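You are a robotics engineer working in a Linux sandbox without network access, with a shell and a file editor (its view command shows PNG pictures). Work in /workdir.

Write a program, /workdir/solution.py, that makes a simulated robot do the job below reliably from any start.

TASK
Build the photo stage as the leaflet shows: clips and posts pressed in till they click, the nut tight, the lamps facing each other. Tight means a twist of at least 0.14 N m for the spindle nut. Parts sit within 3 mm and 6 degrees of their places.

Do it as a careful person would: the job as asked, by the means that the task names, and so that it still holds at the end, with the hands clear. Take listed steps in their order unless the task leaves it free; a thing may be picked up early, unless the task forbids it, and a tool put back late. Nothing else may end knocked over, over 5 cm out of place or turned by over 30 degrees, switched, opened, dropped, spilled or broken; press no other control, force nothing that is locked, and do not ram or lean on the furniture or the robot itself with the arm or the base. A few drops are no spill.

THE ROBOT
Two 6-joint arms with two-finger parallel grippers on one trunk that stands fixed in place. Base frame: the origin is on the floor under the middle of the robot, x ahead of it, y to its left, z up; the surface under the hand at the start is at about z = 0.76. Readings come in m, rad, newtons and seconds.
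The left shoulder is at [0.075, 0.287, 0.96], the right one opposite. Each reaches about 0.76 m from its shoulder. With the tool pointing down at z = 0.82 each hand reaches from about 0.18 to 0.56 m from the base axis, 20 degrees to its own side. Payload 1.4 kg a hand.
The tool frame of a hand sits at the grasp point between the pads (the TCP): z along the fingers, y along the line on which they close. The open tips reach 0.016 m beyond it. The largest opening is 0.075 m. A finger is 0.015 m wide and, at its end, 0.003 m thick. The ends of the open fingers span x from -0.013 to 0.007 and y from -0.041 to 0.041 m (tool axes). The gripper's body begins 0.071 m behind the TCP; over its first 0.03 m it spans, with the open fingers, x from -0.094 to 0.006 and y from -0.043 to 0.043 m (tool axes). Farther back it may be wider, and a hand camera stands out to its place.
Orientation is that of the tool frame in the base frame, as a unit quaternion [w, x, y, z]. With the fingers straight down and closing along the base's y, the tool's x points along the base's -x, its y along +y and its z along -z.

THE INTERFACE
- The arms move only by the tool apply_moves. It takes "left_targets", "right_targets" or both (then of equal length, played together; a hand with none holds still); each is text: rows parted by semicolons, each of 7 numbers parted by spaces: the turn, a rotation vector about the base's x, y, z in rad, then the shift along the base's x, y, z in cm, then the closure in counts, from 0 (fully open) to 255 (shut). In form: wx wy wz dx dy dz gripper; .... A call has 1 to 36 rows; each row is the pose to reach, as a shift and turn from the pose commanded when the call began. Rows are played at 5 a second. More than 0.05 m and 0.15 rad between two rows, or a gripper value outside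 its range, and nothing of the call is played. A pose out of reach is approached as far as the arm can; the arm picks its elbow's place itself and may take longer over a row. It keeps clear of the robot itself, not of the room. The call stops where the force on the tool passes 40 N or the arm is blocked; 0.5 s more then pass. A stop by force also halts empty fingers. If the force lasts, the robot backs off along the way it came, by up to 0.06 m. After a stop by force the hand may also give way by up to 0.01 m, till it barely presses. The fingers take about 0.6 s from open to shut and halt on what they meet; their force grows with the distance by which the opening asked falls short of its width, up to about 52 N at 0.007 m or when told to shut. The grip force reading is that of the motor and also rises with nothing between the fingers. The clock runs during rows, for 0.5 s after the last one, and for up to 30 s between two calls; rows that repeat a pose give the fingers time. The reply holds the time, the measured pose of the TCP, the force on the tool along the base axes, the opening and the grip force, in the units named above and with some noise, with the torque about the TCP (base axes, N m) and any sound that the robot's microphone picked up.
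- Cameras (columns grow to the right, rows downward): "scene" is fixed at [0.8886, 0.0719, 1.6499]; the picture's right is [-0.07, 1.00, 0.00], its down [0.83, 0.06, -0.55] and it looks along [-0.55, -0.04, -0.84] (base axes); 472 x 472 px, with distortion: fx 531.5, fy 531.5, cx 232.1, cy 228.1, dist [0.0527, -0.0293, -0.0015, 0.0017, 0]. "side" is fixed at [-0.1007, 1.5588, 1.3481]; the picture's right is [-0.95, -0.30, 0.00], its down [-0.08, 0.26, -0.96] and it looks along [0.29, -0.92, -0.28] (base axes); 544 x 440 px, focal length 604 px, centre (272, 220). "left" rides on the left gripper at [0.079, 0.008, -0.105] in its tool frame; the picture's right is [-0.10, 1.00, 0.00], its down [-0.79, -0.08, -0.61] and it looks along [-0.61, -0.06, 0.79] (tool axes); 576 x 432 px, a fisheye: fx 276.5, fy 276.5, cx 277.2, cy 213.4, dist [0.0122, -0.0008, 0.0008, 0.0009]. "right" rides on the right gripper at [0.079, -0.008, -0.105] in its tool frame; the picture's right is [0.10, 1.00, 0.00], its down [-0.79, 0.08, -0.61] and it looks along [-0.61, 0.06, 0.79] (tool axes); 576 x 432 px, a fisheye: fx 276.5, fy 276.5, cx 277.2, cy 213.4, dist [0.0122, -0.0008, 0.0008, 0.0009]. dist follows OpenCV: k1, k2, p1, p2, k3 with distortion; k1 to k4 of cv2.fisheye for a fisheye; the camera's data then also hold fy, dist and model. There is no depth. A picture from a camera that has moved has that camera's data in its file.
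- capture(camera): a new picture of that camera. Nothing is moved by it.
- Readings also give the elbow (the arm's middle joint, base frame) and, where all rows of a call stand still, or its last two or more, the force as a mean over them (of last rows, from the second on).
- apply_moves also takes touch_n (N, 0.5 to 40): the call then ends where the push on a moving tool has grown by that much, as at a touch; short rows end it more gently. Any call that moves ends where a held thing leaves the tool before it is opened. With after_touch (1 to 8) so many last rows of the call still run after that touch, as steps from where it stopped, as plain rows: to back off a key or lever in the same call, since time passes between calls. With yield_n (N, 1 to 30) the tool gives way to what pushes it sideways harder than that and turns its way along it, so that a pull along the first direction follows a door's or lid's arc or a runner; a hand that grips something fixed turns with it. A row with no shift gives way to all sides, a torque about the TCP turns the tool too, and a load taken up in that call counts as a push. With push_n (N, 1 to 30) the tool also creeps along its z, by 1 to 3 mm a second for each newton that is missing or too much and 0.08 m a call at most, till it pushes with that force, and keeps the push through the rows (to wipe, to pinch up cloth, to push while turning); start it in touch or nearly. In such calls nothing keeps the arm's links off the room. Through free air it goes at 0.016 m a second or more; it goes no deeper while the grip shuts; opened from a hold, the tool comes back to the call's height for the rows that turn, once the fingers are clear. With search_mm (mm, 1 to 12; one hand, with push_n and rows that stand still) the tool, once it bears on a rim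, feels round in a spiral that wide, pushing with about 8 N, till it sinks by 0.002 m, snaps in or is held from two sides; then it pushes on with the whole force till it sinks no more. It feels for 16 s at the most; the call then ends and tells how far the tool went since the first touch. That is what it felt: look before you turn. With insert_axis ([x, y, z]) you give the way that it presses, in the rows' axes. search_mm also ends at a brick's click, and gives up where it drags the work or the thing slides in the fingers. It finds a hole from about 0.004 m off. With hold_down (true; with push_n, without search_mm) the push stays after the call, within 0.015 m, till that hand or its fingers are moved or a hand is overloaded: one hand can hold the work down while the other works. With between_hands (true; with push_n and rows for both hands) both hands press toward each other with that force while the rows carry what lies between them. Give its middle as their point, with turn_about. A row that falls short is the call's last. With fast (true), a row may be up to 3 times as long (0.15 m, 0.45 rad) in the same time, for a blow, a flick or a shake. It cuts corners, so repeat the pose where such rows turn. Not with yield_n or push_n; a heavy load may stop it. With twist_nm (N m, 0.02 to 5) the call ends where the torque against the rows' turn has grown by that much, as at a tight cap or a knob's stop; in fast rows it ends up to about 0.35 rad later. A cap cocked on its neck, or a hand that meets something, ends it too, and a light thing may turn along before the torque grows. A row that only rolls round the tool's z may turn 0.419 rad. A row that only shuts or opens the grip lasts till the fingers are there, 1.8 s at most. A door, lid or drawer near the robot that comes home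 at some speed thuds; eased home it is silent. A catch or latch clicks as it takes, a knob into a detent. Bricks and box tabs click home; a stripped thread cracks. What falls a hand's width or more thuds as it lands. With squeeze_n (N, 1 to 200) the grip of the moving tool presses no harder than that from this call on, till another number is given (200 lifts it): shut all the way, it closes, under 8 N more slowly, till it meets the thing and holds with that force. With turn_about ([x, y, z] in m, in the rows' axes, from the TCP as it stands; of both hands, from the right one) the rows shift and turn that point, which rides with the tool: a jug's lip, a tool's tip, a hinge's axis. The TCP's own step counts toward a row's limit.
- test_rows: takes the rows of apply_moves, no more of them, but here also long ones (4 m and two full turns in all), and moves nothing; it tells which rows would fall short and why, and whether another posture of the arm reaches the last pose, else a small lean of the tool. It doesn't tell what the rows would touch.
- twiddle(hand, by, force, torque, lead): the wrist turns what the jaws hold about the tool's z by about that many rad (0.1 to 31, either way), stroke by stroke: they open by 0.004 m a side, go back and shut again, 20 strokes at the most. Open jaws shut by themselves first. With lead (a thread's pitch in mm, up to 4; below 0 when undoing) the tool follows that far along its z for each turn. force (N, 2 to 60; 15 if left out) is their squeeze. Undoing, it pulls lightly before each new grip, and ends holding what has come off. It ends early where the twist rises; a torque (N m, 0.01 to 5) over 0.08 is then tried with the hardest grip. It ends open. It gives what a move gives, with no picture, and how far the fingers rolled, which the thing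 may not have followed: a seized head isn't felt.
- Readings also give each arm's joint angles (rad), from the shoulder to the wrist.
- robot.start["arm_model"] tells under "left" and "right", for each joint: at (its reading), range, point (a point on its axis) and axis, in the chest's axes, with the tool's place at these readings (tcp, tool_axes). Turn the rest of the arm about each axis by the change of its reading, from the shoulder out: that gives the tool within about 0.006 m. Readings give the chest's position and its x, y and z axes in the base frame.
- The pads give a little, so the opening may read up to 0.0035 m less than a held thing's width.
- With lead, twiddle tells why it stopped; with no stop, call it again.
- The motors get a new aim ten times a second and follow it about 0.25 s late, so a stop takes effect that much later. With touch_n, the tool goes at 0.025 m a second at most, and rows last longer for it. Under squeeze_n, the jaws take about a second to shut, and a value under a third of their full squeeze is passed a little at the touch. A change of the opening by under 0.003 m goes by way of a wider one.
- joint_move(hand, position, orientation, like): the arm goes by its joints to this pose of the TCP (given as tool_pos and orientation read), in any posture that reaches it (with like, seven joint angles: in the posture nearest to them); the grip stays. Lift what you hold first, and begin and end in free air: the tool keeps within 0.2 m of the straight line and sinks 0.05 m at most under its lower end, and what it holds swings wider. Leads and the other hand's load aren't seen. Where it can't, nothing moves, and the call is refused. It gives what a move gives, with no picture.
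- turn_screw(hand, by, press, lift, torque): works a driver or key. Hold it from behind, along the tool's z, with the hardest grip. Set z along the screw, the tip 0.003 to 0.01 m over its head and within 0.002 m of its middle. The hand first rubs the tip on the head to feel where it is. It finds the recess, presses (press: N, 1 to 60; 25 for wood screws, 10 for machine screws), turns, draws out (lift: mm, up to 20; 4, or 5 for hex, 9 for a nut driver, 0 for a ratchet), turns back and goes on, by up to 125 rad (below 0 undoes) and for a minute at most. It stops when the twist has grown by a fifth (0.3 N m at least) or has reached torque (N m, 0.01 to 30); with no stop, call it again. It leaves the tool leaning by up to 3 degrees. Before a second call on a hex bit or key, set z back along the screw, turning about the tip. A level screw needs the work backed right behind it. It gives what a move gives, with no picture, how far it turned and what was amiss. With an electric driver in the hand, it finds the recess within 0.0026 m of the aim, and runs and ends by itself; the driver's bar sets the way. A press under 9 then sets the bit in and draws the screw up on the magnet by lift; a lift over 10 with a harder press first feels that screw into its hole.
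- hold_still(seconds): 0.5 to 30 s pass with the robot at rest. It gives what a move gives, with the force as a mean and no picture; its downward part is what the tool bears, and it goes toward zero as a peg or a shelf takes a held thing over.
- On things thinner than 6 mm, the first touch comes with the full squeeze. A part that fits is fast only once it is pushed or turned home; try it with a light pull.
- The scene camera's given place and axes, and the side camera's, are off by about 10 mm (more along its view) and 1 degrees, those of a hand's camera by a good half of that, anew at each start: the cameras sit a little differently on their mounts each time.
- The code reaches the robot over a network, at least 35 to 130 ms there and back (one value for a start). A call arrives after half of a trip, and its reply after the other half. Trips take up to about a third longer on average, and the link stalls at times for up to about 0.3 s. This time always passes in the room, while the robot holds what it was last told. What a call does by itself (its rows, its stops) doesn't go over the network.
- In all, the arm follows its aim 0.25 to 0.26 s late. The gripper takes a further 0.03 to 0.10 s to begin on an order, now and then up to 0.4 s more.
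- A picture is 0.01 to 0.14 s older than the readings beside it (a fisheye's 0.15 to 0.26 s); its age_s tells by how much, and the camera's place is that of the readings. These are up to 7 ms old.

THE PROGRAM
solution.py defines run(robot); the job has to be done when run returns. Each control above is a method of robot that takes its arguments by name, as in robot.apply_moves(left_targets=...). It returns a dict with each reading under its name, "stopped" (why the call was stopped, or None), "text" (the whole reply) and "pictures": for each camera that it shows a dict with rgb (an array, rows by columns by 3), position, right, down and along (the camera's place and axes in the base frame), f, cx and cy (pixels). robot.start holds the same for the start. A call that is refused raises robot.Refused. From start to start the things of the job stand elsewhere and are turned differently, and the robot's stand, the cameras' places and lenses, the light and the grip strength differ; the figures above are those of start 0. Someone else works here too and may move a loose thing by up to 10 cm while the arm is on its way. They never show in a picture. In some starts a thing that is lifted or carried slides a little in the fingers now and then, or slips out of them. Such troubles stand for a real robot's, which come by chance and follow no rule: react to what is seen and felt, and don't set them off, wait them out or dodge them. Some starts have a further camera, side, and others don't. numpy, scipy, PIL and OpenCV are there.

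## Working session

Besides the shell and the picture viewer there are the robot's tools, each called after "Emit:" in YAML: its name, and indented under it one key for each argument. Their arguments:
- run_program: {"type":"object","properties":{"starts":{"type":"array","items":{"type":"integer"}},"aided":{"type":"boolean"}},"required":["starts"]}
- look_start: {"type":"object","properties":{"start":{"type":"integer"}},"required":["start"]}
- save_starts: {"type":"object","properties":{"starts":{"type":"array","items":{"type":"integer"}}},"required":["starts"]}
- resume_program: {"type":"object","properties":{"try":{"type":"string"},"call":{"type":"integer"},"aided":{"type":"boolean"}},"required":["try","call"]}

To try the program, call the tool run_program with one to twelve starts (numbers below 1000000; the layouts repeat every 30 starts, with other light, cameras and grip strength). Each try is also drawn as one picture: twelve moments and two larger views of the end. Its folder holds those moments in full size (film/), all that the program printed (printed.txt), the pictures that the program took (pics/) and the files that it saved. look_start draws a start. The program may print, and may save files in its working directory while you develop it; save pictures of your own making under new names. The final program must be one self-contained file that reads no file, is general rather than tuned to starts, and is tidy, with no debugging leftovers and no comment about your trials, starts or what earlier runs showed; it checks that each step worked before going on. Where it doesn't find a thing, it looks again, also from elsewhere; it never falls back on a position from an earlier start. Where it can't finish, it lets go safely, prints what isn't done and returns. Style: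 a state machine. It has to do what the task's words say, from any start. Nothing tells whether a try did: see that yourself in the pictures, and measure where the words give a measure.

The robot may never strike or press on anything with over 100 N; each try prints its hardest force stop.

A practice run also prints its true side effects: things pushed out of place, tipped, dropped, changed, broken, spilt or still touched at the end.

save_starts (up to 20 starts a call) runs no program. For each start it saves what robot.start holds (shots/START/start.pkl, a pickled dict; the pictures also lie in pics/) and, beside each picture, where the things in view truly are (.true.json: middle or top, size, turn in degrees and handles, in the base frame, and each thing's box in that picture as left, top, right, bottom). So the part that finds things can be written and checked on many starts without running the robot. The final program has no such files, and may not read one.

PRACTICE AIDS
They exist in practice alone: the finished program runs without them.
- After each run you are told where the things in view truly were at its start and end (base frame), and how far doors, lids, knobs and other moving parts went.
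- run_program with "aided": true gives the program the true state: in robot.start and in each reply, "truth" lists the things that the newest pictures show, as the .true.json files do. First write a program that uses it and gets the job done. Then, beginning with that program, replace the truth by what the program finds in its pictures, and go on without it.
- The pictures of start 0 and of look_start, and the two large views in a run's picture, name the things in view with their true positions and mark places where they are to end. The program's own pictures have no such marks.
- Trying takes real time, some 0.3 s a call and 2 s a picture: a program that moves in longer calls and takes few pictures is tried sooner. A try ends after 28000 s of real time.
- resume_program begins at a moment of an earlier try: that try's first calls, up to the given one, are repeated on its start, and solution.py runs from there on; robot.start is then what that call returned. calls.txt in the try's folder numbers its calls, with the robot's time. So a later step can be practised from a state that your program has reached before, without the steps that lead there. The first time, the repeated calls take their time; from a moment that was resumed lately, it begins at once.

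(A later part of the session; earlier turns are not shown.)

```bash
cd /workdir && ls -la . src && wc -l src/*.py && cat build.sh
```

```text
.:
total 3692
drwxr-xr-x  9 agent agent    4096 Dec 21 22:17 .
drwxr-xr-x 22 root  root     4096 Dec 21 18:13 ..
-rwxr-xr-x  1 agent agent     231 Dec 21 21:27 build.sh
-rw-r--r--  1 agent agent     958 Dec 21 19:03 crop.py
-rw-r--r--  1 agent agent    2974 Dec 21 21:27 dev.py
-rw-r--r--  1 agent agent    7322 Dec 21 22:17 fake.py
-rw-r--r--  1 agent agent    9635 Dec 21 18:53 g1.pkl
-rw-r--r--  1 agent agent    2463 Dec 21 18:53 g1.py
-rw-r--r--  1 agent agent    1698 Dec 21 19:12 g10.py
-rw-r--r--  1 agent agent    1857 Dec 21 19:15 g11.py
-rw-r--r--  1 agent agent     846 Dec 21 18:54 g2.py
-rw-r--r--  1 agent agent     924 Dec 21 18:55 g3.py
-rw-r--r--  1 agent agent     434 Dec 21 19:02 g4.py
-rw-r--r--  1 agent agent    1867 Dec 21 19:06 g5.py
-rw-r--r--  1 agent agent    7045 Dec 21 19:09 g6.pkl
-rw-r--r--  1 agent agent    3028 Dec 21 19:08 g6.py
-rw-r--r--  1 agent agent     907 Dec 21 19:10 g7.py
-rw-r--r--  1 agent agent   46857 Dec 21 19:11 g8.pkl
-rw-r--r--  1 agent agent    1628 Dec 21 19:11 g8.py
-rw-r--r--  1 agent agent    1762 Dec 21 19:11 g9.py
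-rw-r--r--  1 agent agent    2420 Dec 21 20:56 h1.py
-rw-r--r--  1 agent agent    1104 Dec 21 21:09 h2.py
-rw-r--r--  1 agent agent     567 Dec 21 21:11 h3.py
-rw-r--r--  1 agent agent    1535 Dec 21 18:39 k1.py
-rw-r--r--  1 agent agent     702 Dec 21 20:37 lg.py
-rw-r--r--  1 agent agent 3451624 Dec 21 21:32 log.pkl
-rw-r--r--  1 agent agent     340 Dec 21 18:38 m2.py
-rw-r--r--  1 agent agent     894 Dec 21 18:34 mont.py
-rw-r--r--  1 agent agent    1451 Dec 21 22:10 ov.py
-rw-r--r--  1 agent agent    3030 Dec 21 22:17 p1.py
drwxr-xr-x  2 agent agent    4096 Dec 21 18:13 pics
-rw-r--r--  1 agent agent    1225 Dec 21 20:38 plot.py
drwxr-xr-x 21 agent agent    4096 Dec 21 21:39 runs
-rw-r--r--  1 agent agent    1257 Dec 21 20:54 sh.py
drwxr-xr-x 42 agent agent    4096 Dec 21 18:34 shots
-rw-r--r--  1 agent agent    1582 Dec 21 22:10 sl.py
-rw-r--r--  1 agent agent   96872 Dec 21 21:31 solution.py
drwxr-xr-x  2 agent agent    4096 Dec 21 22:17 src
drwxr-xr-x  2 agent agent    4096 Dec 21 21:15 src_old
drwxr-xr-x  3 agent agent    4096 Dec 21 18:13 start0
-rw-r--r--  1 agent agent     834 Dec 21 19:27 t1.py
-rw-r--r--  1 agent agent     680 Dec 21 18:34 tt.py
drwxr-xr-x  2 agent agent    4096 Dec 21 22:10 v

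src:
total 148
drwxr-xr-x 2 agent agent  4096 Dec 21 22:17 .
drwxr-xr-x 9 agent agent  4096 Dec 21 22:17 ..
-rw-r--r-- 1 agent agent  6644 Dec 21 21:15 arm.py
-rw-r--r-- 1 agent agent  6921 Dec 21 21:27 body.py
-rw-r--r-- 1 agent agent  3059 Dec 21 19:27 cam.py
-rw-r--r-- 1 agent agent  2338 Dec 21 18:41 e1.py
-rw-r--r-- 1 agent agent  2496 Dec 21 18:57 e2.py
-rw-r--r-- 1 agent agent  7526 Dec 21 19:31 e3.py
-rw-r--r-- 1 agent agent  1718 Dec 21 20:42 e4.py
-rw-r--r-- 1 agent agent  5522 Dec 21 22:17 e5.py
-rw-r--r-- 1 agent agent  3257 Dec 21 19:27 find.py
-rw-r--r-- 1 agent agent 13300 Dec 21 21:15 fit.py
-rw-r--r-- 1 agent agent  6101 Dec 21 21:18 kin.py
-rw-r--r-- 1 agent agent  7051 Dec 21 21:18 parts.py
-rw-r--r-- 1 agent agent 11610 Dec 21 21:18 plan.py
-rw-r--r-- 1 agent agent  1929 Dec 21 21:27 rec.py
-rw-r--r-- 1 agent agent  6053 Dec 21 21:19 room.py
-rw-r--r-- 1 agent agent  1625 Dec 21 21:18 seats.py
-rw-r--r-- 1 agent agent 11667 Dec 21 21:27 skills.py
-rw-r--r-- 1 agent agent  4554 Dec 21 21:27 survey.py
-rw-r--r-- 1 agent agent  7546 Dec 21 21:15 world.py
   145 src/arm.py
   150 src/body.py
    69 src/cam.py
    47 src/e1.py
    49 src/e2.py
   103 src/e3.py
    31 src/e4.py
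    81 src/e5.py
    59 src/find.py
   285 src/fit.py
   198 src/kin.py
   126 src/parts.py
   227 src/plan.py
    38 src/rec.py
   119 src/room.py
    26 src/seats.py
   246 src/skills.py
    91 src/survey.py
   162 src/world.py
  2252 total
#!/bin/bash
cd /workdir/src; cat kin.py cam.py fit.py parts.py arm.py world.py find.py room.py plan.py seats.py body.py survey.py skills.py $(for f in "$@"; do echo $f.py; done) > ../solution.py; cd ..; python -c "import solution"
```

```bash
cd /workdir && cat src/kin.py src/cam.py src/fit.py
```

```text
import collections
import copy
import functools
import itertools

import numpy as np
import cv2
from scipy.spatial import ConvexHull
from scipy.spatial.distance import cdist
from scipy.spatial.transform import Rotation

HANDS = ('left', 'right')
SIDE = {'left': 1.0, 'right': -1.0}
OTHER = {'left': 'right', 'right': 'left'}
UP = np.array([0.0, 0.0, 1.0])
DOWN = np.diag([-1.0, 1.0, -1.0])


# ---------------------------------------------------------------- geometry

def rot(v):
    return cv2.Rodrigues(np.asarray(v, float))[0]


def rotvec(R):
    v = np.array([R[2, 1] - R[1, 2], R[0, 2] - R[2, 0], R[1, 0] - R[0, 1]]) / 2
    sin, cos = np.sqrt(v @ v), (R[0, 0] + R[1, 1] + R[2, 2] - 1) / 2
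    if cos < -0.9:
        return Rotation.from_matrix(R).as_rotvec()
    return v * (np.arctan2(sin, cos) / sin if sin > 1e-9 else 1.0)


def rx(a):
    c, s = np.cos(a), np.sin(a)
    return np.array([[1, 0, 0], [0, c, -s], [0, s, c]])


def ry(a):
    c, s = np.cos(a), np.sin(a)
    return np.array([[c, 0, s], [0, 1, 0], [-s, 0, c]])


def rz(a):
    c, s = np.cos(a), np.sin(a)
    return np.array([[c, -s, 0], [s, c, 0], [0, 0, 1]])


def pose(R=None, p=(0, 0, 0)):
    T = np.eye(4)
    if R is not None:
        T[:3, :3] = R
    T[:3, 3] = p
    return T


def inv(T):
    return pose(T[:3, :3].T, -T[:3, :3].T @ T[:3, 3])


def apply(T, pts):
    return np.asarray(pts, float) @ T[:3, :3].T + T[:3, 3]


def shifted(T, d):
    return pose(T[:3, :3], T[:3, 3] + d)


def unit(v):
    v = np.asarray(v, float)
    return v / (np.linalg.norm(v, axis=-1, keepdims=True) + 1e-12)


def wrap(a, period=2 * np.pi):
    return (a + period / 2) % period - period / 2


def gap(A, B):
    """Distance and angle between two poses."""
    return np.linalg.norm(A[:3, 3] - B[:3, 3]), np.linalg.norm(rotvec(A[:3, :3] @ B[:3, :3].T))


def nudged(T, e):
    """A pose turned about its own origin by e[:3] and shifted by e[3:]."""
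    return pose(rot(e[:3]) @ T[:3, :3], T[:3, 3] + e[3:])


def offset(A, B):
    """The nudge that takes pose B to pose A."""
    return np.r_[rotvec(A[:3, :3] @ B[:3, :3].T), A[:3, 3] - B[:3, 3]]


def spread(tilt, turn, level, height):
    """A covariance of nudges from standard deviations in degrees and mm."""
    return np.diag(np.r_[np.radians([tilt, tilt, turn]), np.array([level, level, height]) / 1000] ** 2)


def about(cov, lever):
    """A covariance of nudges about some point, as seen at another that lies by the lever from it."""
    A = np.eye(6)
    A[3:, :3] = np.cross(np.eye(3), lever).T
    return A @ cov @ A.T


def heading_of(T):
    return np.arctan2(T[1, 0], T[0, 0])


def between(A, B, s):
    return pose(rot(s * rotvec(B[:3, :3] @ A[:3, :3].T)) @ A[:3, :3], (1 - s) * A[:3, 3] + s * B[:3, 3])


# ---------------------------------------------------------------- arm kinematics
# Joint angles are kept as turns about the base's own axes, the same for both arms:
# shoulder yaw, three pitches, wrist swing, wrist roll.

UPPER, FORE, FORE_RISE = 0.264, np.hypot(0.245, 0.06), np.arctan2(0.06, 0.245)
WRIST_DROP, TCP_AT = 0.074, np.array([0.044, 0.0, 0.1663])
Q_LOW = np.array([-2.5, -1.53, 0.035, -1.535, -1.535, -2.059])
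Q_HIGH = np.array([2.5, 2.05, 3.05, 1.535, 1.535, 2.059])


def shoulder(hand):
    return np.array([0.06, 0.3 * SIDE[hand], 0.96])


def joints_of(hand, read):
    s = SIDE[hand]
    return np.array([-s * read[0], read[1], read[3], read[4], s * (read[5] - np.pi / 2), s * read[6]])


def chain(hand, q):
    """Points on the joint axes, the axes and the tool pose."""
    R1 = rz(q[0])
    p1 = shoulder(hand)
    p2 = p1 + 0.02 * R1[:, 0]
    p3 = p2 + R1 @ ry(q[1]) @ [0, 0, UPPER]
    p4 = p3 + R1 @ ry(q[1] + q[2] - np.pi / 2 - FORE_RISE) @ [FORE, 0, 0]
    R4 = R1 @ ry(q[1] + q[2] + q[3] - np.pi)
    p5 = p4 - WRIST_DROP * R4[:, 2]
    R5 = R4 @ rx(q[4])
    R = R5 @ rz(q[5]) @ DOWN
    points = np.array([p1, p2, p3, p4, p5, p5])
    axes = np.array([UP, R1[:, 1], R1[:, 1], R1[:, 1], R4[:, 0], R5[:, 2]])
    return points, axes, pose(R, p5 + R @ TCP_AT)


def forward(hand, q):
    return chain(hand, q)[2]


def jacobian(hand, q, at=None):
    """Turn and shift of the tool (or of a point that rides with it) for each joint."""
    points, axes, T = chain(hand, q)
    return np.vstack([axes.T, np.cross(axes, (T[:3, 3] if at is None else at) - points).T])


def weight_torque(hand, q):
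    """Roughly what the links' weight does to each joint, in N m."""
    P, axes, T = chain(hand, q)
    links = [(1, 1.2, (P[1] + P[2]) / 2), (2, 1.0, (P[2] + P[3]) / 2), (3, 0.45, (P[3] + P[4]) / 2),
             (5, 1.0, apply(T, [-0.035, 0, -0.1]))]
    return sum(9.81 * mass * (np.arange(6) <= last) * (axes * np.cross(UP, centre - P)).sum(1)
               for last, mass, centre in links)


def inverse(hand, T):
    """Joint angles for a tool pose, or None where the arm is too short."""
    w = T[:3, 3] - T[:3, :3] @ TCP_AT - shoulder(hand)
    yaw = np.arctan2(w[1], w[0])
    M = rz(-yaw) @ T[:3, :3] @ DOWN
    swing = -np.arcsin(np.clip(M[1, 2], -1, 1))
    pitch, roll = np.arctan2(M[0, 2], M[2, 2]), np.arctan2(M[1, 0], M[1, 1])
    r = np.hypot(w[0], w[1]) + WRIST_DROP * np.sin(pitch) - 0.02
    z = w[2] + WRIST_DROP * np.cos(pitch)
    c = (r * r + z * z - UPPER ** 2 - FORE ** 2) / (2 * UPPER * FORE)
    if abs(c) > 1:
        return None
    bend = np.arccos(c)
    q2 = np.arctan2(r, z) - np.arctan2(FORE * np.sin(bend), UPPER + FORE * c)
    q3 = bend + FORE_RISE
    return np.array([yaw, q2, q3, wrap(pitch + np.pi - q2 - q3), swing, roll])


def leeway(q):
    """How far (rad) the arm is from its joint ends and from being stretched out."""
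    if q is None:
        return -1.0
    return min((q - Q_LOW).min(), (Q_HIGH - q).min(), 0.5 * (q[2] - FORE_RISE - 0.15))


def read_pose(reply, hand):
    w, x, y, z = reply[hand + '_orientation']
    return pose(Rotation.from_quat([x, y, z, w]).as_matrix(), reply[hand + '_tool_pos'])


def tool_pose(p, heading, lean):
    """Fingers down with their back to the heading, then leant out along it."""
    return pose(rz(heading) @ ry(-lean) @ DOWN, p)


# ---------------------------------------------------------------- pictures

class View:
    """A picture with its lens; T is the camera's pose (x right, y down, z along)."""

    def __init__(self, pic):
        self.rgb = np.asarray(pic['rgb'])
        self.h, self.w = self.rgb.shape[:2]
        u, _, vt = np.linalg.svd(np.array([pic['right'], pic['down'], pic['along']], float).T)
        self.T = pose(u @ vt, pic['position'])
        self.f = np.array([pic['f'], pic.get('fy', pic['f'])], float)
        self.c = np.array([pic['cx'], pic['cy']], float)
        self.fisheye = pic.get('model') == 'fisheye'
        self.k = np.array(pic.get('dist', np.zeros(5)), float)
        self.img = self.rgb.astype(np.float32)

    def lens(self, P):
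        """Pixels of points given in the camera's own frame."""
        if self.fisheye:
            r = np.hypot(P[..., 0], P[..., 1]) + 1e-12
            a = np.arctan2(r, P[..., 2])
            k, a2 = self.k, a * a
            s = a * (1 + a2 * (k[0] + a2 * (k[1] + a2 * (k[2] + a2 * k[3])))) / r
            return P[..., :2] * s[..., None] * self.f + self.c
        xy = np.clip(P[..., :2] / np.maximum(P[..., 2:], 1e-3), -1.3, 1.3)
        x, y, k = xy[..., 0], xy[..., 1], self.k
        r2 = x * x + y * y
        s = 1 + r2 * (k[0] + r2 * (k[1] + r2 * k[4]))
        xd = x * s + 2 * k[2] * x * y + k[3] * (r2 + 2 * x * x)
        yd = y * s + 2 * k[3] * x * y + k[2] * (r2 + 2 * y * y)
        return np.stack([xd, yd], -1) * self.f + self.c

    def project(self, P, T=None):
        return self.lens(apply(inv(self.T if T is None else T), P))

    def bearing(self, uv):
        """Unit rays of pixels in the camera's own frame."""
        xy = (np.asarray(uv, float) - self.c) / self.f
        if self.fisheye:
            d = np.linalg.norm(xy, axis=-1) + 1e-12
            a, k = d, self.k
            for _ in range(4):
                a2 = a * a
                a = d / (1 + a2 * (k[0] + a2 * (k[1] + a2 * (k[2] + a2 * k[3]))))
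            return np.concatenate([xy * (np.sin(a) / d)[..., None], np.cos(a)[..., None]], -1)
        P = np.concatenate([xy, np.ones_like(xy[..., :1])], -1)
        for _ in range(4):
            P[..., :2] += xy - (self.lens(P) - self.c) / self.f
        return unit(P)

    def on_level(self, uv, z, T):
        d = self.bearing(uv) @ T[:3, :3].T
        return T[:3, 3] + d * ((z - T[2, 3]) / np.minimum(d[..., 2:], -1e-3))

    def inside(self, uv, border=3):
        ok = (uv[..., 0] > border) & (uv[..., 0] < self.w - 1 - border)
        ok &= (uv[..., 1] > border) & (uv[..., 1] < self.h - 1 - border)
        if self.fisheye:
            ok &= np.linalg.norm(uv - self.c, axis=-1) < 282 - border
        return ok

    def sample(self, uv, img=None):
        uv = np.asarray(uv, np.float32)
        flat = uv.reshape(-1, 1, 2) if uv.ndim != 3 else uv
        out = cv2.remap(self.img if img is None else img, flat, None, cv2.INTER_LINEAR,
                        borderMode=cv2.BORDER_REPLICATE)
        return out.reshape(uv.shape[:-1] + out.shape[2:])


# ---------------------------------------------------------------- shapes and their outlines

# name: (usual colour, direction in colour space that tells it from an unknown ground)
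PAINTS = {
    'white': ((215, 208, 195), (1, 1, 1)), 'black': ((12, 10, 8), (-1, -1, -1)),
    'finger': ((38, 34, 30), (-1, -1, -1)), 'plate': ((85, 82, 80), None),
    'steel': ((140, 135, 128), None), 'slate': ((55, 56, 62), None), 'wood': ((170, 125, 75), None),
    'yellow': ((190, 155, 20), (1, 1, -2)), 'brass': ((150, 115, 40), (1, 0.6, -1.6)),
    'red': ((175, 35, 25), (2, -1, -1)), 'orange': ((215, 100, 20), (1, -0.2, -0.8)),
    'blue': ((40, 75, 160), (-1, -0.3, 1.3)), 'green': ((30, 95, 35), (-1, 2, -1)),
    'lens': ((150, 125, 75), None), 'board': ((105, 103, 98), None),
}
PAINT_NAMES = list(PAINTS)
PAINT_RGB = np.array([p[0] for p in PAINTS.values()], float)
PAINT_AXIS = unit([p[1] or (0, 0, 0) for p in PAINTS.values()])


class Hull:
    """A convex solid; lengths are given in mm."""

    def __init__(self, paint, corners, edges=()):
        self.paint = PAINT_NAMES.index(paint)
        self.corners = np.array(corners, float) / 1000
        self.planes = np.unique(ConvexHull(self.corners).equations.round(7), axis=0)
        self.edges = edges
        self.middle = (self.corners.min(0) + self.corners.max(0)) / 2
        self.size = np.linalg.norm(self.corners - self.middle, axis=1).max()
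        self.thick = np.ptp(self.corners, axis=0).min() > 0.0005

    def hit(self, o, d):
        n, off = self.planes[:, :3], self.planes[:, 3]
        slope = d @ n.T
        t = -(o @ n.T + off) / np.where(np.abs(slope) < 1e-12, 1e-12, slope)
        enter = np.where(slope < 0, t, -np.inf)
        near, far = enter.max(1), np.where(slope >= 0, t, np.inf).min(1)
        return np.where((near < far) & (near > 0), near, np.inf), n[enter.argmax(1)]

    def lines(self, eye, step):
        return [segment(self.corners[a], self.corners[b], step) for a, b in self.edges]

    def depth(self, P):
        return (P @ self.planes[:, :3].T + self.planes[:, 3]).max(-1)


class Disc:
    """An upright cylinder; lengths are given in mm."""

    def __init__(self, paint, r, z0, z1, at=(0, 0)):
        self.paint = PAINT_NAMES.index(paint)
        self.r, self.z0, self.z1, self.at = r / 1000, z0 / 1000, z1 / 1000, np.array(at) / 1000
        self.middle = np.r_[self.at, (self.z0 + self.z1) / 2]
        self.size = np.hypot(self.r, (self.z1 - self.z0) / 2)
        self.thick = self.z1 - self.z0 > 0.0005

    def hit(self, o, d):
        c = o[:2] - self.at
        a, b = (d[:, :2] ** 2).sum(1) + 1e-12, d[:, :2] @ c
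        disc = b * b - a * (c @ c - self.r ** 2)
        root = np.sqrt(np.maximum(disc, 0))
        dz = np.where(np.abs(d[:, 2]) < 1e-12, 1e-12, d[:, 2])
        t0, t1 = (self.z0 - o[2]) / dz, (self.z1 - o[2]) / dz
        wall, cap = (-b - root) / a, np.minimum(t0, t1)
        near, far = np.maximum(wall, cap), np.minimum((-b + root) / a, np.maximum(t0, t1))
        n = np.zeros_like(d)
        n[:, :2] = (c + d[:, :2] * near[:, None]) / self.r * (wall > cap)[:, None]
        n[:, 2] = -np.sign(dz) * (wall <= cap)
        return np.where((disc > 0) & (near < far) & (near > 0), near, np.inf), n

    def lines(self, eye, step):
        a = np.linspace(0, 2 * np.pi, max(12, int(2 * np.pi * self.r / step)), endpoint=False)
        ring, along = np.c_[np.cos(a), np.sin(a), 0 * a], np.c_[-np.sin(a), np.cos(a), 0 * a]
        out = [(ring * self.r + np.r_[self.at, self.z1], along)]
        if self.z1 - self.z0 > 0.001:
            out.append((ring * self.r + np.r_[self.at, self.z0], along))
            c = eye[:2] - self.at
            if np.linalg.norm(c) > self.r:
                for s in (-1, 1):
                    b = np.arctan2(c[1], c[0]) + s * np.arccos(self.r / np.linalg.norm(c))
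                    p = self.at + self.r * np.array([np.cos(b), np.sin(b)])
                    out.append(segment(np.r_[p, self.z0], np.r_[p, self.z1], step))
        return out

    def depth(self, P):
        side = np.linalg.norm(P[..., :2] - self.at, axis=-1) - self.r
        return np.maximum(side, np.maximum(self.z0 - P[..., 2], P[..., 2] - self.z1))


def segment(a, b, step):
    length = np.linalg.norm(b - a)
    n = int(length / step + 0.3)
    s = (np.arange(n) + 1.0) / (n + 1)
    return a + s[:, None] * (b - a), np.tile((b - a) / length, (n, 1))


def box(paint, xs, ys, zs, drawn=True):
    corners = [(x, y, z) for z in zs for y in ys for x in xs]
    edges = [(a, a + k) for a in range(8) for k in (1, 2, 4) if not a & k]
    thin = [k for k, v in zip((1, 2, 4), (xs, ys, zs)) if abs(v[1] - v[0]) < 1]
    edges = [(a, b) for a, b in edges if all(a & b & k for k in thin)]
    return Hull(paint, corners, edges if drawn else ())


def prism(paint, profile, xs):
    """A convex profile in y and z, drawn out along x."""
    n = len(profile)
    edges = [(i + k, (i + 1) % n + k) for i in range(n) for k in (0, n)] + [(i, i + n) for i in range(n)]
    return Hull(paint, [(x, y, z) for x in xs for y, z in profile], edges)


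def skin(solids):
    """Points along the edges of a shape."""
    P = [line[0] for s in solids if s.thick for line in s.lines(np.array([1.0, 0, 0]), 0.006)]
    return np.concatenate(P + [s.corners for s in solids if isinstance(s, Hull)])


def cast(bodies, eye, rays):
    """Distance, paint, normal and body of what the rays meet first; a body is (solids, pose)."""
    n = len(rays)
    dist, paint, normal, which = np.full(n, np.inf), np.full(n, -1), np.zeros((n, 3)), np.full(n, -1)
    for i, (solids, T) in enumerate(bodies):
        o, d = apply(inv(T), eye), rays @ T[:3, :3]
        for s in solids:
            c = s.middle - o
            near = np.flatnonzero(c @ c - (d @ c) ** 2 < s.size ** 2)
            if len(near):
                t, nrm = s.hit(o, d[near])
                first = t < dist[near]
                k = near[first]
                dist[k], paint[k], normal[k], which[k] = t[first], s.paint, nrm[first] @ T[:3, :3].T, i
    return dist, paint, normal, which


class Outline:
    """Points on the edges of a shape that a camera sees, and the colour step to be expected at each."""

    def __init__(self, view, cam, solids, T, others=(), spacing=2.5, limit=420):
        eye = apply(inv(T), cam[:3, 3])
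        step = spacing * max(np.linalg.norm(eye - solids[0].middle), 0.06) / view.f[0]
        lines = [line for s in solids for line in s.lines(eye, step)]
        self.P, self.D = (np.concatenate([line[i] for line in lines]) for i in (0, 1))
        self.axis = np.zeros_like(self.P)
        self.weight = np.ones(len(self.P))
        self.view, self.cam = view, cam
        self.keep(view.inside(self.at(T)[0], 5))
        if not len(self.P):
            return
        uv, n = self.at(T)
        reach = np.linalg.norm(self.P - eye, axis=1)
        offsets = np.array([-0.4, 0.4, -2.5, 2.5])[:, None, None]
        rays = view.bearing((uv + offsets * n).reshape(-1, 2)) @ cam[:3, :3].T
        dist, paint, normal, which = (v.reshape((4, len(uv)) + v.shape[1:])
                                      for v in cast([(solids, T)] + list(others), cam[:3, 3], rays))
        seen = (dist[:2].min(0) > reach - 0.0045) & (which[:2] == 0).any(0)
        seen &= ~((which[2:] > 0) & (dist[2:] < reach - 0.002)).any(0)
        turn = (normal[0] * normal[1]).sum(1)
        with np.errstate(invalid='ignore'):
            crease = (paint[0] == paint[1]) & ((turn < 0.6) | (np.abs(dist[0] - dist[1]) > 0.005) & (turn < 0.9))
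        a, b = paint[0], paint[1]
        both = (a >= 0) & (b >= 0)
        contrast = PAINT_RGB[b] - PAINT_RGB[a]
        lone = PAINT_AXIS[b] * (b >= 0)[:, None] - PAINT_AXIS[a] * (a >= 0)[:, None]
        sure = both & (np.linalg.norm(contrast, axis=1) > 110)
        self.axis = np.where(sure[:, None], unit(contrast), unit(lone))
        self.weight = np.where(crease, 0.4, 1.0)
        self.keep(seen & (crease | (a != b)))
        if len(self.P) > limit:
            self.keep(np.linspace(0, len(self.P) - 1, limit).astype(int))

    def keep(self, k):
        self.P, self.D, self.axis, self.weight = self.P[k], self.D[k], self.axis[k], self.weight[k]

    def at(self, T):
        """Pixels and picture normals of the points."""
        M = inv(self.cam) @ T
        uv = self.view.lens(apply(M, self.P))
        d = unit(self.view.lens(apply(M, self.P + 1e-4 * self.D)) - uv)
        return uv, np.c_[-d[:, 1], d[:, 0]]

    def slopes(self, T):
        """Pixel shifts for a turn about the shape's origin and for a shift."""
        uv = self.at(T)[0]
        return np.stack([(self.view.project(apply(nudged(T, e), self.P), self.cam) - uv) / 1e-5
                         for e in np.eye(6) * 1e-5], -1)

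    def strength(self, g):
        """How well colour gradients (..., point, colour) agree with the expected steps."""
        signed = np.abs(self.axis).sum(1) > 0
        return np.where(signed, (g * self.axis).sum(-1), 0.8 * np.linalg.norm(g, axis=-1))


def gradients(view):
    if not hasattr(view, 'slope'):
        smooth = cv2.GaussianBlur(view.img, (0, 0), 0.8)
        level = cv2.GaussianBlur(view.img.max(2), (0, 0), 2.0)[..., None] + 20
        view.slope = [cv2.Sobel(smooth, cv2.CV_32F, dx, 1 - dx) / (8 * level) for dx in (1, 0)]
    return view.slope


def edge_score(s):
    return s / (np.abs(s) + 0.05)


def sweep(line, T, cov, tries=2500):
    """The pose within the spread at which the outline lies best on the picture's edges, and its score."""
    few = line.__class__.__new__(line.__class__)
    few.__dict__.update(line.__dict__)
    few.keep(np.linspace(0, len(line.P) - 1, min(len(line.P), 140)).astype(int))
    uv, n = few.at(T)
    J = few.slopes(T)
    w, V = np.linalg.eigh(cov)
    root = V * np.sqrt(np.maximum(w, 0))
    A = J @ root
    w, V = np.linalg.eigh(np.einsum('nia,nib->ab', A, A) / len(uv))
    pixels, V = np.sqrt(np.maximum(w[::-1][:4], 1e-9)), V[:, ::-1][:, :4]
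    pitch = 1.3
    while np.prod(2 * np.floor(2.5 * pixels / pitch) + 1) > tries:
        pitch *= 1.08
    axes = [np.arange(-k, k + 1) * pitch / p for p, k in zip(pixels, np.floor(2.5 * pixels / pitch))]
    grid = np.stack(np.meshgrid(*axes), -1).reshape(-1, 4)
    steps = grid @ (root @ V).T
    at = uv + np.einsum('nia,ka->kni', J, steps)
    gx, gy = (line.view.sample(at, g) for g in gradients(line.view))
    score = edge_score(few.strength(gx * n[:, :1] + gy * n[:, 1:])) @ few.weight / few.weight.sum()
    best = np.argmax(score - 0.006 * (grid ** 2).sum(1))
    return nudged(T, steps[best]), score[best]


def find_edges(line, T, reach):
    """Along each normal: the offset of the nearest fitting edge, and its strength."""
    uv, n = line.at(T)
    t = np.arange(-reach - 2.0, reach + 2.01, 0.5)
    at = uv + t[:, None, None] * n
    side = np.c_[n[:, 1], -n[:, 0]] * 0.8
    profile = sum(line.view.sample(at + k * side) for k in (-1, 0, 1)) / 3
    g = (profile[3:-1] - profile[1:-3]) * 0.34 + (profile[4:] - profile[:-4]) * 0.33
    s = line.strength(g) / (profile.max(2).mean(0) + 20)
    t = t[2:-2]
    peak = (s[1:-1] >= s[:-2]) & (s[1:-1] > s[2:])
    k = 1 + np.argmax(np.where(peak, s[1:-1], 0) * np.exp(-0.5 * (t[1:-1, None] / (0.7 * reach)) ** 2), axis=0)
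    i = np.arange(len(uv))
    a, b, c = s[k - 1, i], s[k, i], s[k + 1, i]
    found = peak[k - 1, i] & (b > 0.012)
    return t[k] + np.clip(0.25 * (a - c) / np.minimum(a - 2 * b + c, -1e-9), -0.5, 0.5), b * found


class Match:
    """A fitted pose, the information that the picture gave on it, and how well the outline is borne out."""

    def __init__(self, T, info=None, quality=0.0, count=0, score=0.0, line=None):
        self.T, self.quality, self.count, self.score, self.line = T, quality, count, score, line
        self.info = np.zeros((6, 6)) if info is None else info
        self.pull = np.zeros(6)


def fit(view, cam, solids, T0, cov, others=(), start=None, search=True, outline=Outline):
    """Fits a shape's outline to a picture, beginning at T0 with the spread cov."""
    T = T0 if start is None else start
    prior = np.linalg.inv(cov + 1e-12 * np.eye(6))
    line = outline(view, cam, solids, T, others)
    if len(line.P) < 10:
        return Match(T)
    if search:
        T = sweep(line, T, cov)[0]
    for i, reach in enumerate((4, 3, 3, 2, 2, 2)):
        if i in (0, 3):
            line = outline(view, cam, solids, T, others)
            if len(line.P) < 10:
                return Match(T)
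        d, s = find_edges(line, T, reach)
        J = np.einsum('ni,nia->na', line.at(T)[1], line.slopes(T))
        base = line.weight * np.minimum(s / 0.08, 1) / 0.35 ** 2 / np.sqrt(max(1, len(d) / 12))
        e, away = np.zeros(6), offset(T, T0)
        for _ in range(5):
            w = base / (1 + ((d - J @ e) / (0.3 * reach)) ** 2) ** 2
            info = (J * w[:, None]).T @ J
            e = np.linalg.solve(info + prior, J.T @ (w * d) - prior @ away)
        T = nudged(T, e)
    left = d - J @ e
    good = (s > 0.02) & (np.abs(left) < 1.0)
    match = Match(T, info, good @ line.weight / line.weight.sum(), int(good.sum()),
                  (edge_score(s) * np.exp(-0.5 * (left / 0.8) ** 2)) @ line.weight / line.weight.sum(), line)
    match.pull = J.T @ (w * left) + info @ offset(T, T0)
    return match
```

```bash
cd /workdir && cat src/parts.py src/arm.py
```

```text
# ---------------------------------------------------------------- the gripper

@functools.lru_cache(None)
def finger_solids(width):
    """The fingers and the gripper's body in the tool frame; the width is in mm."""
    side = [(6.3, 0, 16), (-6, 0, 16), (6.3, 2.6, 16), (-6, 2.6, 16), (6.3, 8.5, -14), (6.3, 2, -50),
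            (6.3, 25, -50), (6.3, 26, -70), (6.3, 4, -70), (-75, 4, -62), (-75, 20, -70)]
    fingers = [Hull('finger', [(x, s * (width / 2 + y), z) for x, y, z in side]) for s in (-1, 1)]
    return fingers + [box('finger', (-94, 8), (-46, 46), (-170, -68), drawn=False)]


class FingerOutline(Outline):
    """The edges of the fingers, which the hand's own camera always sees from the same side."""
    EDGES = [((-15.9, 0, 4), (-46.1, 1.93, -30), 1, 16), ((6.2, 3.14, 13), (6.05, 5.94, -2), -1, 9),
             ((6.33, 8.57, -14), (6.3, 21.14, -44), -1, 18), ((6.3, 1, 15.65), (6.3, 2, 15.65), -1, 3)]

    def __init__(self, view, cam, width, T, others=()):
        P, D = [], []
        for s in (-1, 1):
            for a, b, way, n in self.EDGES:
                a, b = (np.array(v) / 1000 * [1, s, 1] + [0, s * width / 2, 0] for v in (a, b))
                P.append(np.linspace(a, b, n))
                D.append(np.tile(unit(b - a) * way * s, (n, 1)))
        self.P, self.D = np.concatenate(P), np.concatenate(D)
        self.axis, self.weight = np.tile(unit([1, 1, 1]), (len(self.P), 1)), np.ones(len(self.P))
        self.view, self.cam = view, cam


# ---------------------------------------------------------------- the kit
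# Shapes are in mm. A part's frame lies in the middle of its underside, z up; a lamp shines along its x.
# The frames of the base and the board lie in the middle of their tops, x to the back, y to the left.

TABLE, BOARD, BASE_TOP = 0.760, 0.766, 0.788
SPINDLE = (-12, 0)
POST_SOCKETS = ((-45, 100), (-45, -100))
CLIP_SOCKETS = ((65.7, 55.9), (65.7, -55.9))


def base_solids():
    solids = [box('plate', (-84.5, 84.5), (-119.2, 119.2), (-22, 0)), Disc('steel', 3.8, 0, 36.6, SPINDLE)]
    for (px, py), (x, y) in zip(POST_SOCKETS, CLIP_SOCKETS):
        solids += [Disc('white', 9.36, 0, 0.05, (px, py)), Disc('black', 5.18, 0, 0.1, (px, py)),
                   box('white', (x - 9.69, x + 9.69), (y - 12.48, y + 12.48), (0, 0.05)),
                   box('black', (x - 5.05, x + 5.05), (y - 8.29, y + 8.29), (0, 0.1))]
    return solids


def board_solids():
    leaflet = [(x, y, z) for y in (-220, 220) for x, z in ((245, -6), (385, 260), (400, -6))]
    return [box('board', (-160, 160), (-320, 320), (-6, 0)), box('wood', (8, 62), (-293, -165), (0, 14)),
            box('wood', (90, 134), (-308, -150), (0, 16)), box('wood', (-35, 145), (279, 307), (0, 16)),
            Hull('white', leaflet)]


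def clip_solids():
    jaws = [prism('yellow', [(1.84 * s, 16.8), (10 * s, 16.8), (10 * s, 34), (3.7 * s, 34), (1.84 * s, 28)], (-12, 12))
            for s in (-1, 1)]
    return [box('yellow', (-12, 12), (-10, 10), (11, 16.8)), box('yellow', (-8, 8), (-5, 5), (0, 11))] + jaws


def lamp_solids():
    solids = [box('slate', (-18, 11), (-23, 23), (0, 36)), box('slate', (11, 18), (-23, 23), (0, 2.9)),
              box('lens', (11, 11.1), (-15, 15), (5, 33.2)), Disc('black', 4.28, -0.05, 0)]
    for s in (-1, 1):
        solids += [box('slate', (11, 16.15), (20.1 * s, 23 * s), (2.9, 36)),
                   box('slate', (16.15, 18), (14.6 * s, 23 * s), (2.9, 36))]
    return solids


def filter_solids(paint):
    return [box(paint, (-1.65, 1.65), (-19.1, 19.1), (0, 37.4)), box(paint, (-4.83, 4.83), (-18.7, 18.7), (37.4, 51))]


class Hold:
    """Where pads may go on a part: the point between them, the axis they close along and the width there,
    how far beyond the TCP that point lies, the lowest level for a fingertip, and a cost."""

    def __init__(self, point, axis, width, depth=8, floor=None, cost=0.0):
        self.point, self.axis, self.cost = np.array(point) / 1000, axis, cost
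        self.width, self.depth, self.floor = width / 1000, depth / 1000, None if floor is None else floor / 1000


class Kind:
    """A sort of thing: its shape, in how many turns about z it is the same, its holds, and the ways it can lie."""

    def __init__(self, solids, turns=1, holds=(), rests=()):
        self.solids, self.holds, self.round = solids, holds, turns > 4
        self.turns = [pose(rz(2 * np.pi * i / turns)) for i in range(turns)]
        self.skin = skin(solids)
        self.middle = (self.skin.min(0) + self.skin.max(0)) / 2
        self.size = np.linalg.norm(self.skin - self.middle, axis=1).max()
        self.rests = [pose(R, -R @ self.middle * [1, 1, 0] - UP * (self.skin @ R[2]).min()) for R in rests]


UPRIGHT, ON_SIDE, ON_FACE, ON_HEAD = np.eye(3), rx(np.pi / 2), ry(np.pi / 2), rx(np.pi)
FILTER_HOLDS = [Hold((0, 0, 45), 'x', 9.66, 9), Hold((0, 0, 45), 'y', 37.4, 9, cost=0.3),
                Hold((0, 11, 45), 'x', 9.66, 10, cost=0.5), Hold((0, -11, 45), 'x', 9.66, 10, cost=0.5),
                Hold((0, 0, 14), 'y', 38.2, 14, cost=1.0)]
KINDS = {
    'base': Kind(base_solids()),
    'board': Kind(board_solids()),
    'ring': Kind([Disc('steel', 26, 0, 10), Disc('blue', 21.2, 10, 10.03), Disc('white', 12.1, 10, 10.06),
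                  Disc('black', 4.9, 10, 10.09)], 24, [Hold((0, 0, 0), 'y', 52, 12.5, 0.3)], [UPRIGHT]),
    'platter': Kind([Disc('white', 60, 0, 5), Disc('white', 18, 5, 17), Disc('black', 4.45, 17, 17.05)], 24,
                    [Hold((0, 0, 0), 'y', 36, 12, 5.3)], [UPRIGHT]),
    'nut': Kind([Disc('brass', 13, 0, 12), Disc('black', 4.5, 12, 12.05)], 24, [Hold((0, 0, 0), 'y', 26, 12, 0.3)],
                [UPRIGHT]),
    'plinth': Kind([Disc('red', 27, 0, 33), Disc('black', 18.4, -0.05, 0)], 24, [Hold((0, 0, 20), 'y', 54, 7)],
                   [UPRIGHT, ON_HEAD]),
    'post': Kind([Disc('steel', 7, 13, 73.3), Disc('steel', 5, 0, 13), Disc('steel', 3.9, 73.3, 85)], 24,
                 [Hold((0, 0, 50), 'y', 14, 6), Hold((0, 0, 65), 'y', 14, 7, cost=0.2),
                  Hold((0, 0, 35), 'y', 14, 7, cost=0.1), Hold((0, 0, 43), 'y', 14, 14, cost=1.0)], [ON_FACE]),
    'clip': Kind(clip_solids(), 2,
                 [Hold((0, 0, 26), 'x', 24, 8), Hold((0, 0, 26), 'y', 20, 8, cost=0.2),
                  Hold((0, 0, 27), 'x', 24, 12, cost=0.4), Hold((0, 0, 27), 'y', 20, 12, cost=0.5),
                  Hold((0, 0, 16), 'x', 24, 12, cost=0.6), Hold((0, 0, 16), 'y', 20, 12, cost=0.6),
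                  Hold((0, 0, 17), 'z', 34, 12, cost=0.9)], [UPRIGHT, ON_SIDE, ON_FACE, ON_HEAD]),
    'lamp': Kind(lamp_solids(), 1, [Hold((-2, 0, 21), 'y', 46, 6), Hold((-4, 0, 18), 'z', 36, 8, cost=1.0)],
                 [UPRIGHT, ON_SIDE, ON_SIDE.T, ON_FACE, ON_FACE.T, ON_HEAD]),
    'orange': Kind(filter_solids('orange'), 2, FILTER_HOLDS, [ry(1.49)]),
    'blue': Kind(filter_solids('blue'), 2, FILTER_HOLDS, [ry(1.49)]),
    'backdrop': Kind([box('green', (-85, 85), (-1.5, 1.5), (0, 120))], 2,
                     [Hold((x, 0, 103), 'y', 3, 4, cost=abs(x) / 100) for x in (0, -35, 35, -68, 68)]),
}


# ---------------------------------------------------------------- driving a soft arm
# A joint moves only once its aim leads it by its friction, which grows with its load.
# Tables of friction hold the lead (rad) for turning ahead, then for turning back.

FRICTION = np.array([[7, 6, 6, 19, 16, 15.5], [7.3, 9, 8, 18, 16.5, 15.5]]) / 1000
FRICTION_PER_NM = np.array([[0, 1.9, 1.9, 3, 0, 0], [0, 2.7, 2.7, 8, 0, 0]]) / 1000
STIFFNESS = np.array([80.0, 80.0, 80.0, 10.0, 10.0, 10.0])
EASY = np.array([0.7, 0.0, 0.0, 0.6, 0.7, 0.7])
OPENING = 0.075


class Trouble(Exception):
    """A step that did not work out."""


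class Arm:
    """Sends joint aims as rows, and leads each joint by as much as its friction holds it back."""

    def __init__(self, robot, hand):
        self.robot, self.hand = robot, hand
        self.friction = FRICTION.copy()
        self.grip, self.aim, self.sure, self.heard = 0, None, False, ''
        self.read(robot.start)

    def band(self, q):
        return self.friction + FRICTION_PER_NM * np.abs(weight_torque(self.hand, q))

    def read(self, reply):
        hand = self.hand
        q = joints_of(hand, reply[hand + '_joint angles'])
        weights = np.r_[[0.4] * 3, [4.0] * 3][:, None]
        J = jacobian(hand, q) * weights
        miss = offset(read_pose(reply, hand), forward(hand, q)) * weights[:, 0]
        self.q = q + np.linalg.solve(J.T @ J + np.eye(6), J.T @ miss)
        self.aim = self.aim if self.sure else self.q
        self.width = reply[hand + '_width']
        self.reply = reply
        lag, (ahead, back) = self.aim - self.q, self.band(self.q)
        self.play = np.clip(lag / np.array([0.005, 0.025, 0.02, 0.02, 0.012, 0.012]), -1, 1)
        self.strain = lag - np.clip(lag, -1.2 * back, 1.2 * ahead)
        self.load = weight_torque(hand, self.q) - STIFFNESS * self.strain

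    def anchor(self):
        """Makes the commanded pose known by going to the present pose in free air."""
        T = forward(self.hand, self.q)
        x, y, z, w = Rotation.from_matrix(T[:3, :3]).as_quat()
        reply = self.robot.joint_move(hand=self.hand, position=T[:3, 3].tolist(), orientation=[w, x, y, z])
        self.aim, self.sure = self.q, True
        self.read(reply)

    def send(self, aims, grip=None, **options):
        """Plays joint aims, one a row; tells whether they ran to their end."""
        self.grip = self.grip if grip is None else grip
        steps, last = [], self.aim
        for aim in aims:
            aim = np.clip(aim, Q_LOW, Q_HIGH)
            aim[2] = max(aim[2], FORE_RISE + 0.1)
            far, turn = gap(forward(self.hand, last), forward(self.hand, aim))
            n = int(max(far / 0.04, turn / 0.13)) + 1
            steps += [last + (aim - last) * (i + 1) / n for i in range(n)]
            last = aim
        for i in range(0, len(steps), 36):
            start = forward(self.hand, self.aim)
            rows = [offset(forward(self.hand, q), start) * [1, 1, 1, 100, 100, 100] for q in steps[i:i + 36]]
            text = ';'.join(' '.join('%.6f' % v for v in row) + ' %d' % self.grip for row in rows)
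            reply = self.robot.apply_moves(**{self.hand + '_targets': text}, **options)
            whole = not reply['stopped'] and not any('out of reach' in key for key in reply)
            self.aim, self.sure = steps[i:i + 36][-1], self.sure and whole
            self.heard += reply['text']
            self.read(reply)
            if not whole:
                return False
        return True

    def lead(self, goals):
        """The aims that bring the joints through these angles."""
        at, aim, aims = self.q, self.aim - self.strain, []
        for goal in goals:
            moves, (ahead, back) = np.abs(goal - at) > 0.0006, self.band(goal)
            aim = np.where(moves, goal + np.where(goal > at, ahead, -back), aim)
            at = np.where(moves, goal, at)
            aims.append(aim)
        return aims

    def note_friction(self, side, joints, gain):
        """Learns from the lag at which joints have come to rest."""
        lag = (self.aim - self.q) * (1 - 2 * side)
        self.friction[side] += gain * joints * np.clip(lag - self.band(self.q)[side], -0.008, 0.008)
        self.friction = np.clip(self.friction, FRICTION - [0.004, *[0.008] * 5], FRICTION + 0.008)

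    def follow(self, goals, grip=None):
        """Goes through joint angles in free air."""
        way, aims = goals[-1] - ([self.q] + goals)[max(0, len(goals) - 5)], self.lead(goals)
        if not self.send(aims + aims[-1:], grip):
            return False
        for side in (0, 1):
            self.note_friction(side, way * (1 - 2 * side) > 0.012, 0.15)
        return True

    def easy_aim(self, q):
        """The aim at which the joints rest at q well within their friction, their play always to the same side."""
        ahead, back = self.band(q)
        return q + (ahead - back) / 2 + EASY * (ahead + back) / 2

    def ease(self):
        """Takes all strain off the joints."""
        n = 2 + int(np.abs(self.strain).max() / 0.04)
        goal = self.easy_aim(self.q)
        return self.send([self.aim + (goal - self.aim) * (i + 1) / n for i in range(n)])

    def swing(self, goal, joints):
        """Brings some joints to their goals with a short run-up, always from the same side; the others rest."""
        goal = np.where(joints, goal, self.q)
        (ahead, back), rest = self.band(goal), self.easy_aim(goal)
        run = np.array([0.006, 0.008, 0.008, 0.012, 0.012, 0.012])
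        start = np.minimum(goal - run, self.q)
        first = np.where(start < self.q, start - back, self.aim)
        aims = [first, first] + [goal + ahead - (goal - start) * s for s in (0.8, 0.35, 0.08, 0, 0)]
        if not self.send([np.where(joints, aim, rest) for aim in aims]):
            return False
        self.note_friction(0, joints, 0.25)
        return self.send([self.easy_aim(self.q)])

    def dip(self, angle, pace):
        """Turns the shoulder's pitch alone, which takes the hand down (or up) on an arc."""
        ahead, back = self.band(self.q)[:, 1]
        n = int(abs(angle) / pace) + 2
        aims = np.tile(self.aim, (n + 2, 1))
        aims[:, 1] = self.q[1] + (ahead if angle > 0 else -back) + angle * np.minimum(np.arange(n + 2) / n, 1)
        return self.send(list(aims))

    def rest(self, rows=2):
        return self.send([self.aim] * rows)

    def open_to(self, width):
        self.send([self.aim] * 2, counts(width))

    def shut(self, force):
        self.send([self.aim] * 6, 255, squeeze_n=force)


def counts(width):
    return int(round(255 * np.clip(1 - width / OPENING, 0, 1)))
```

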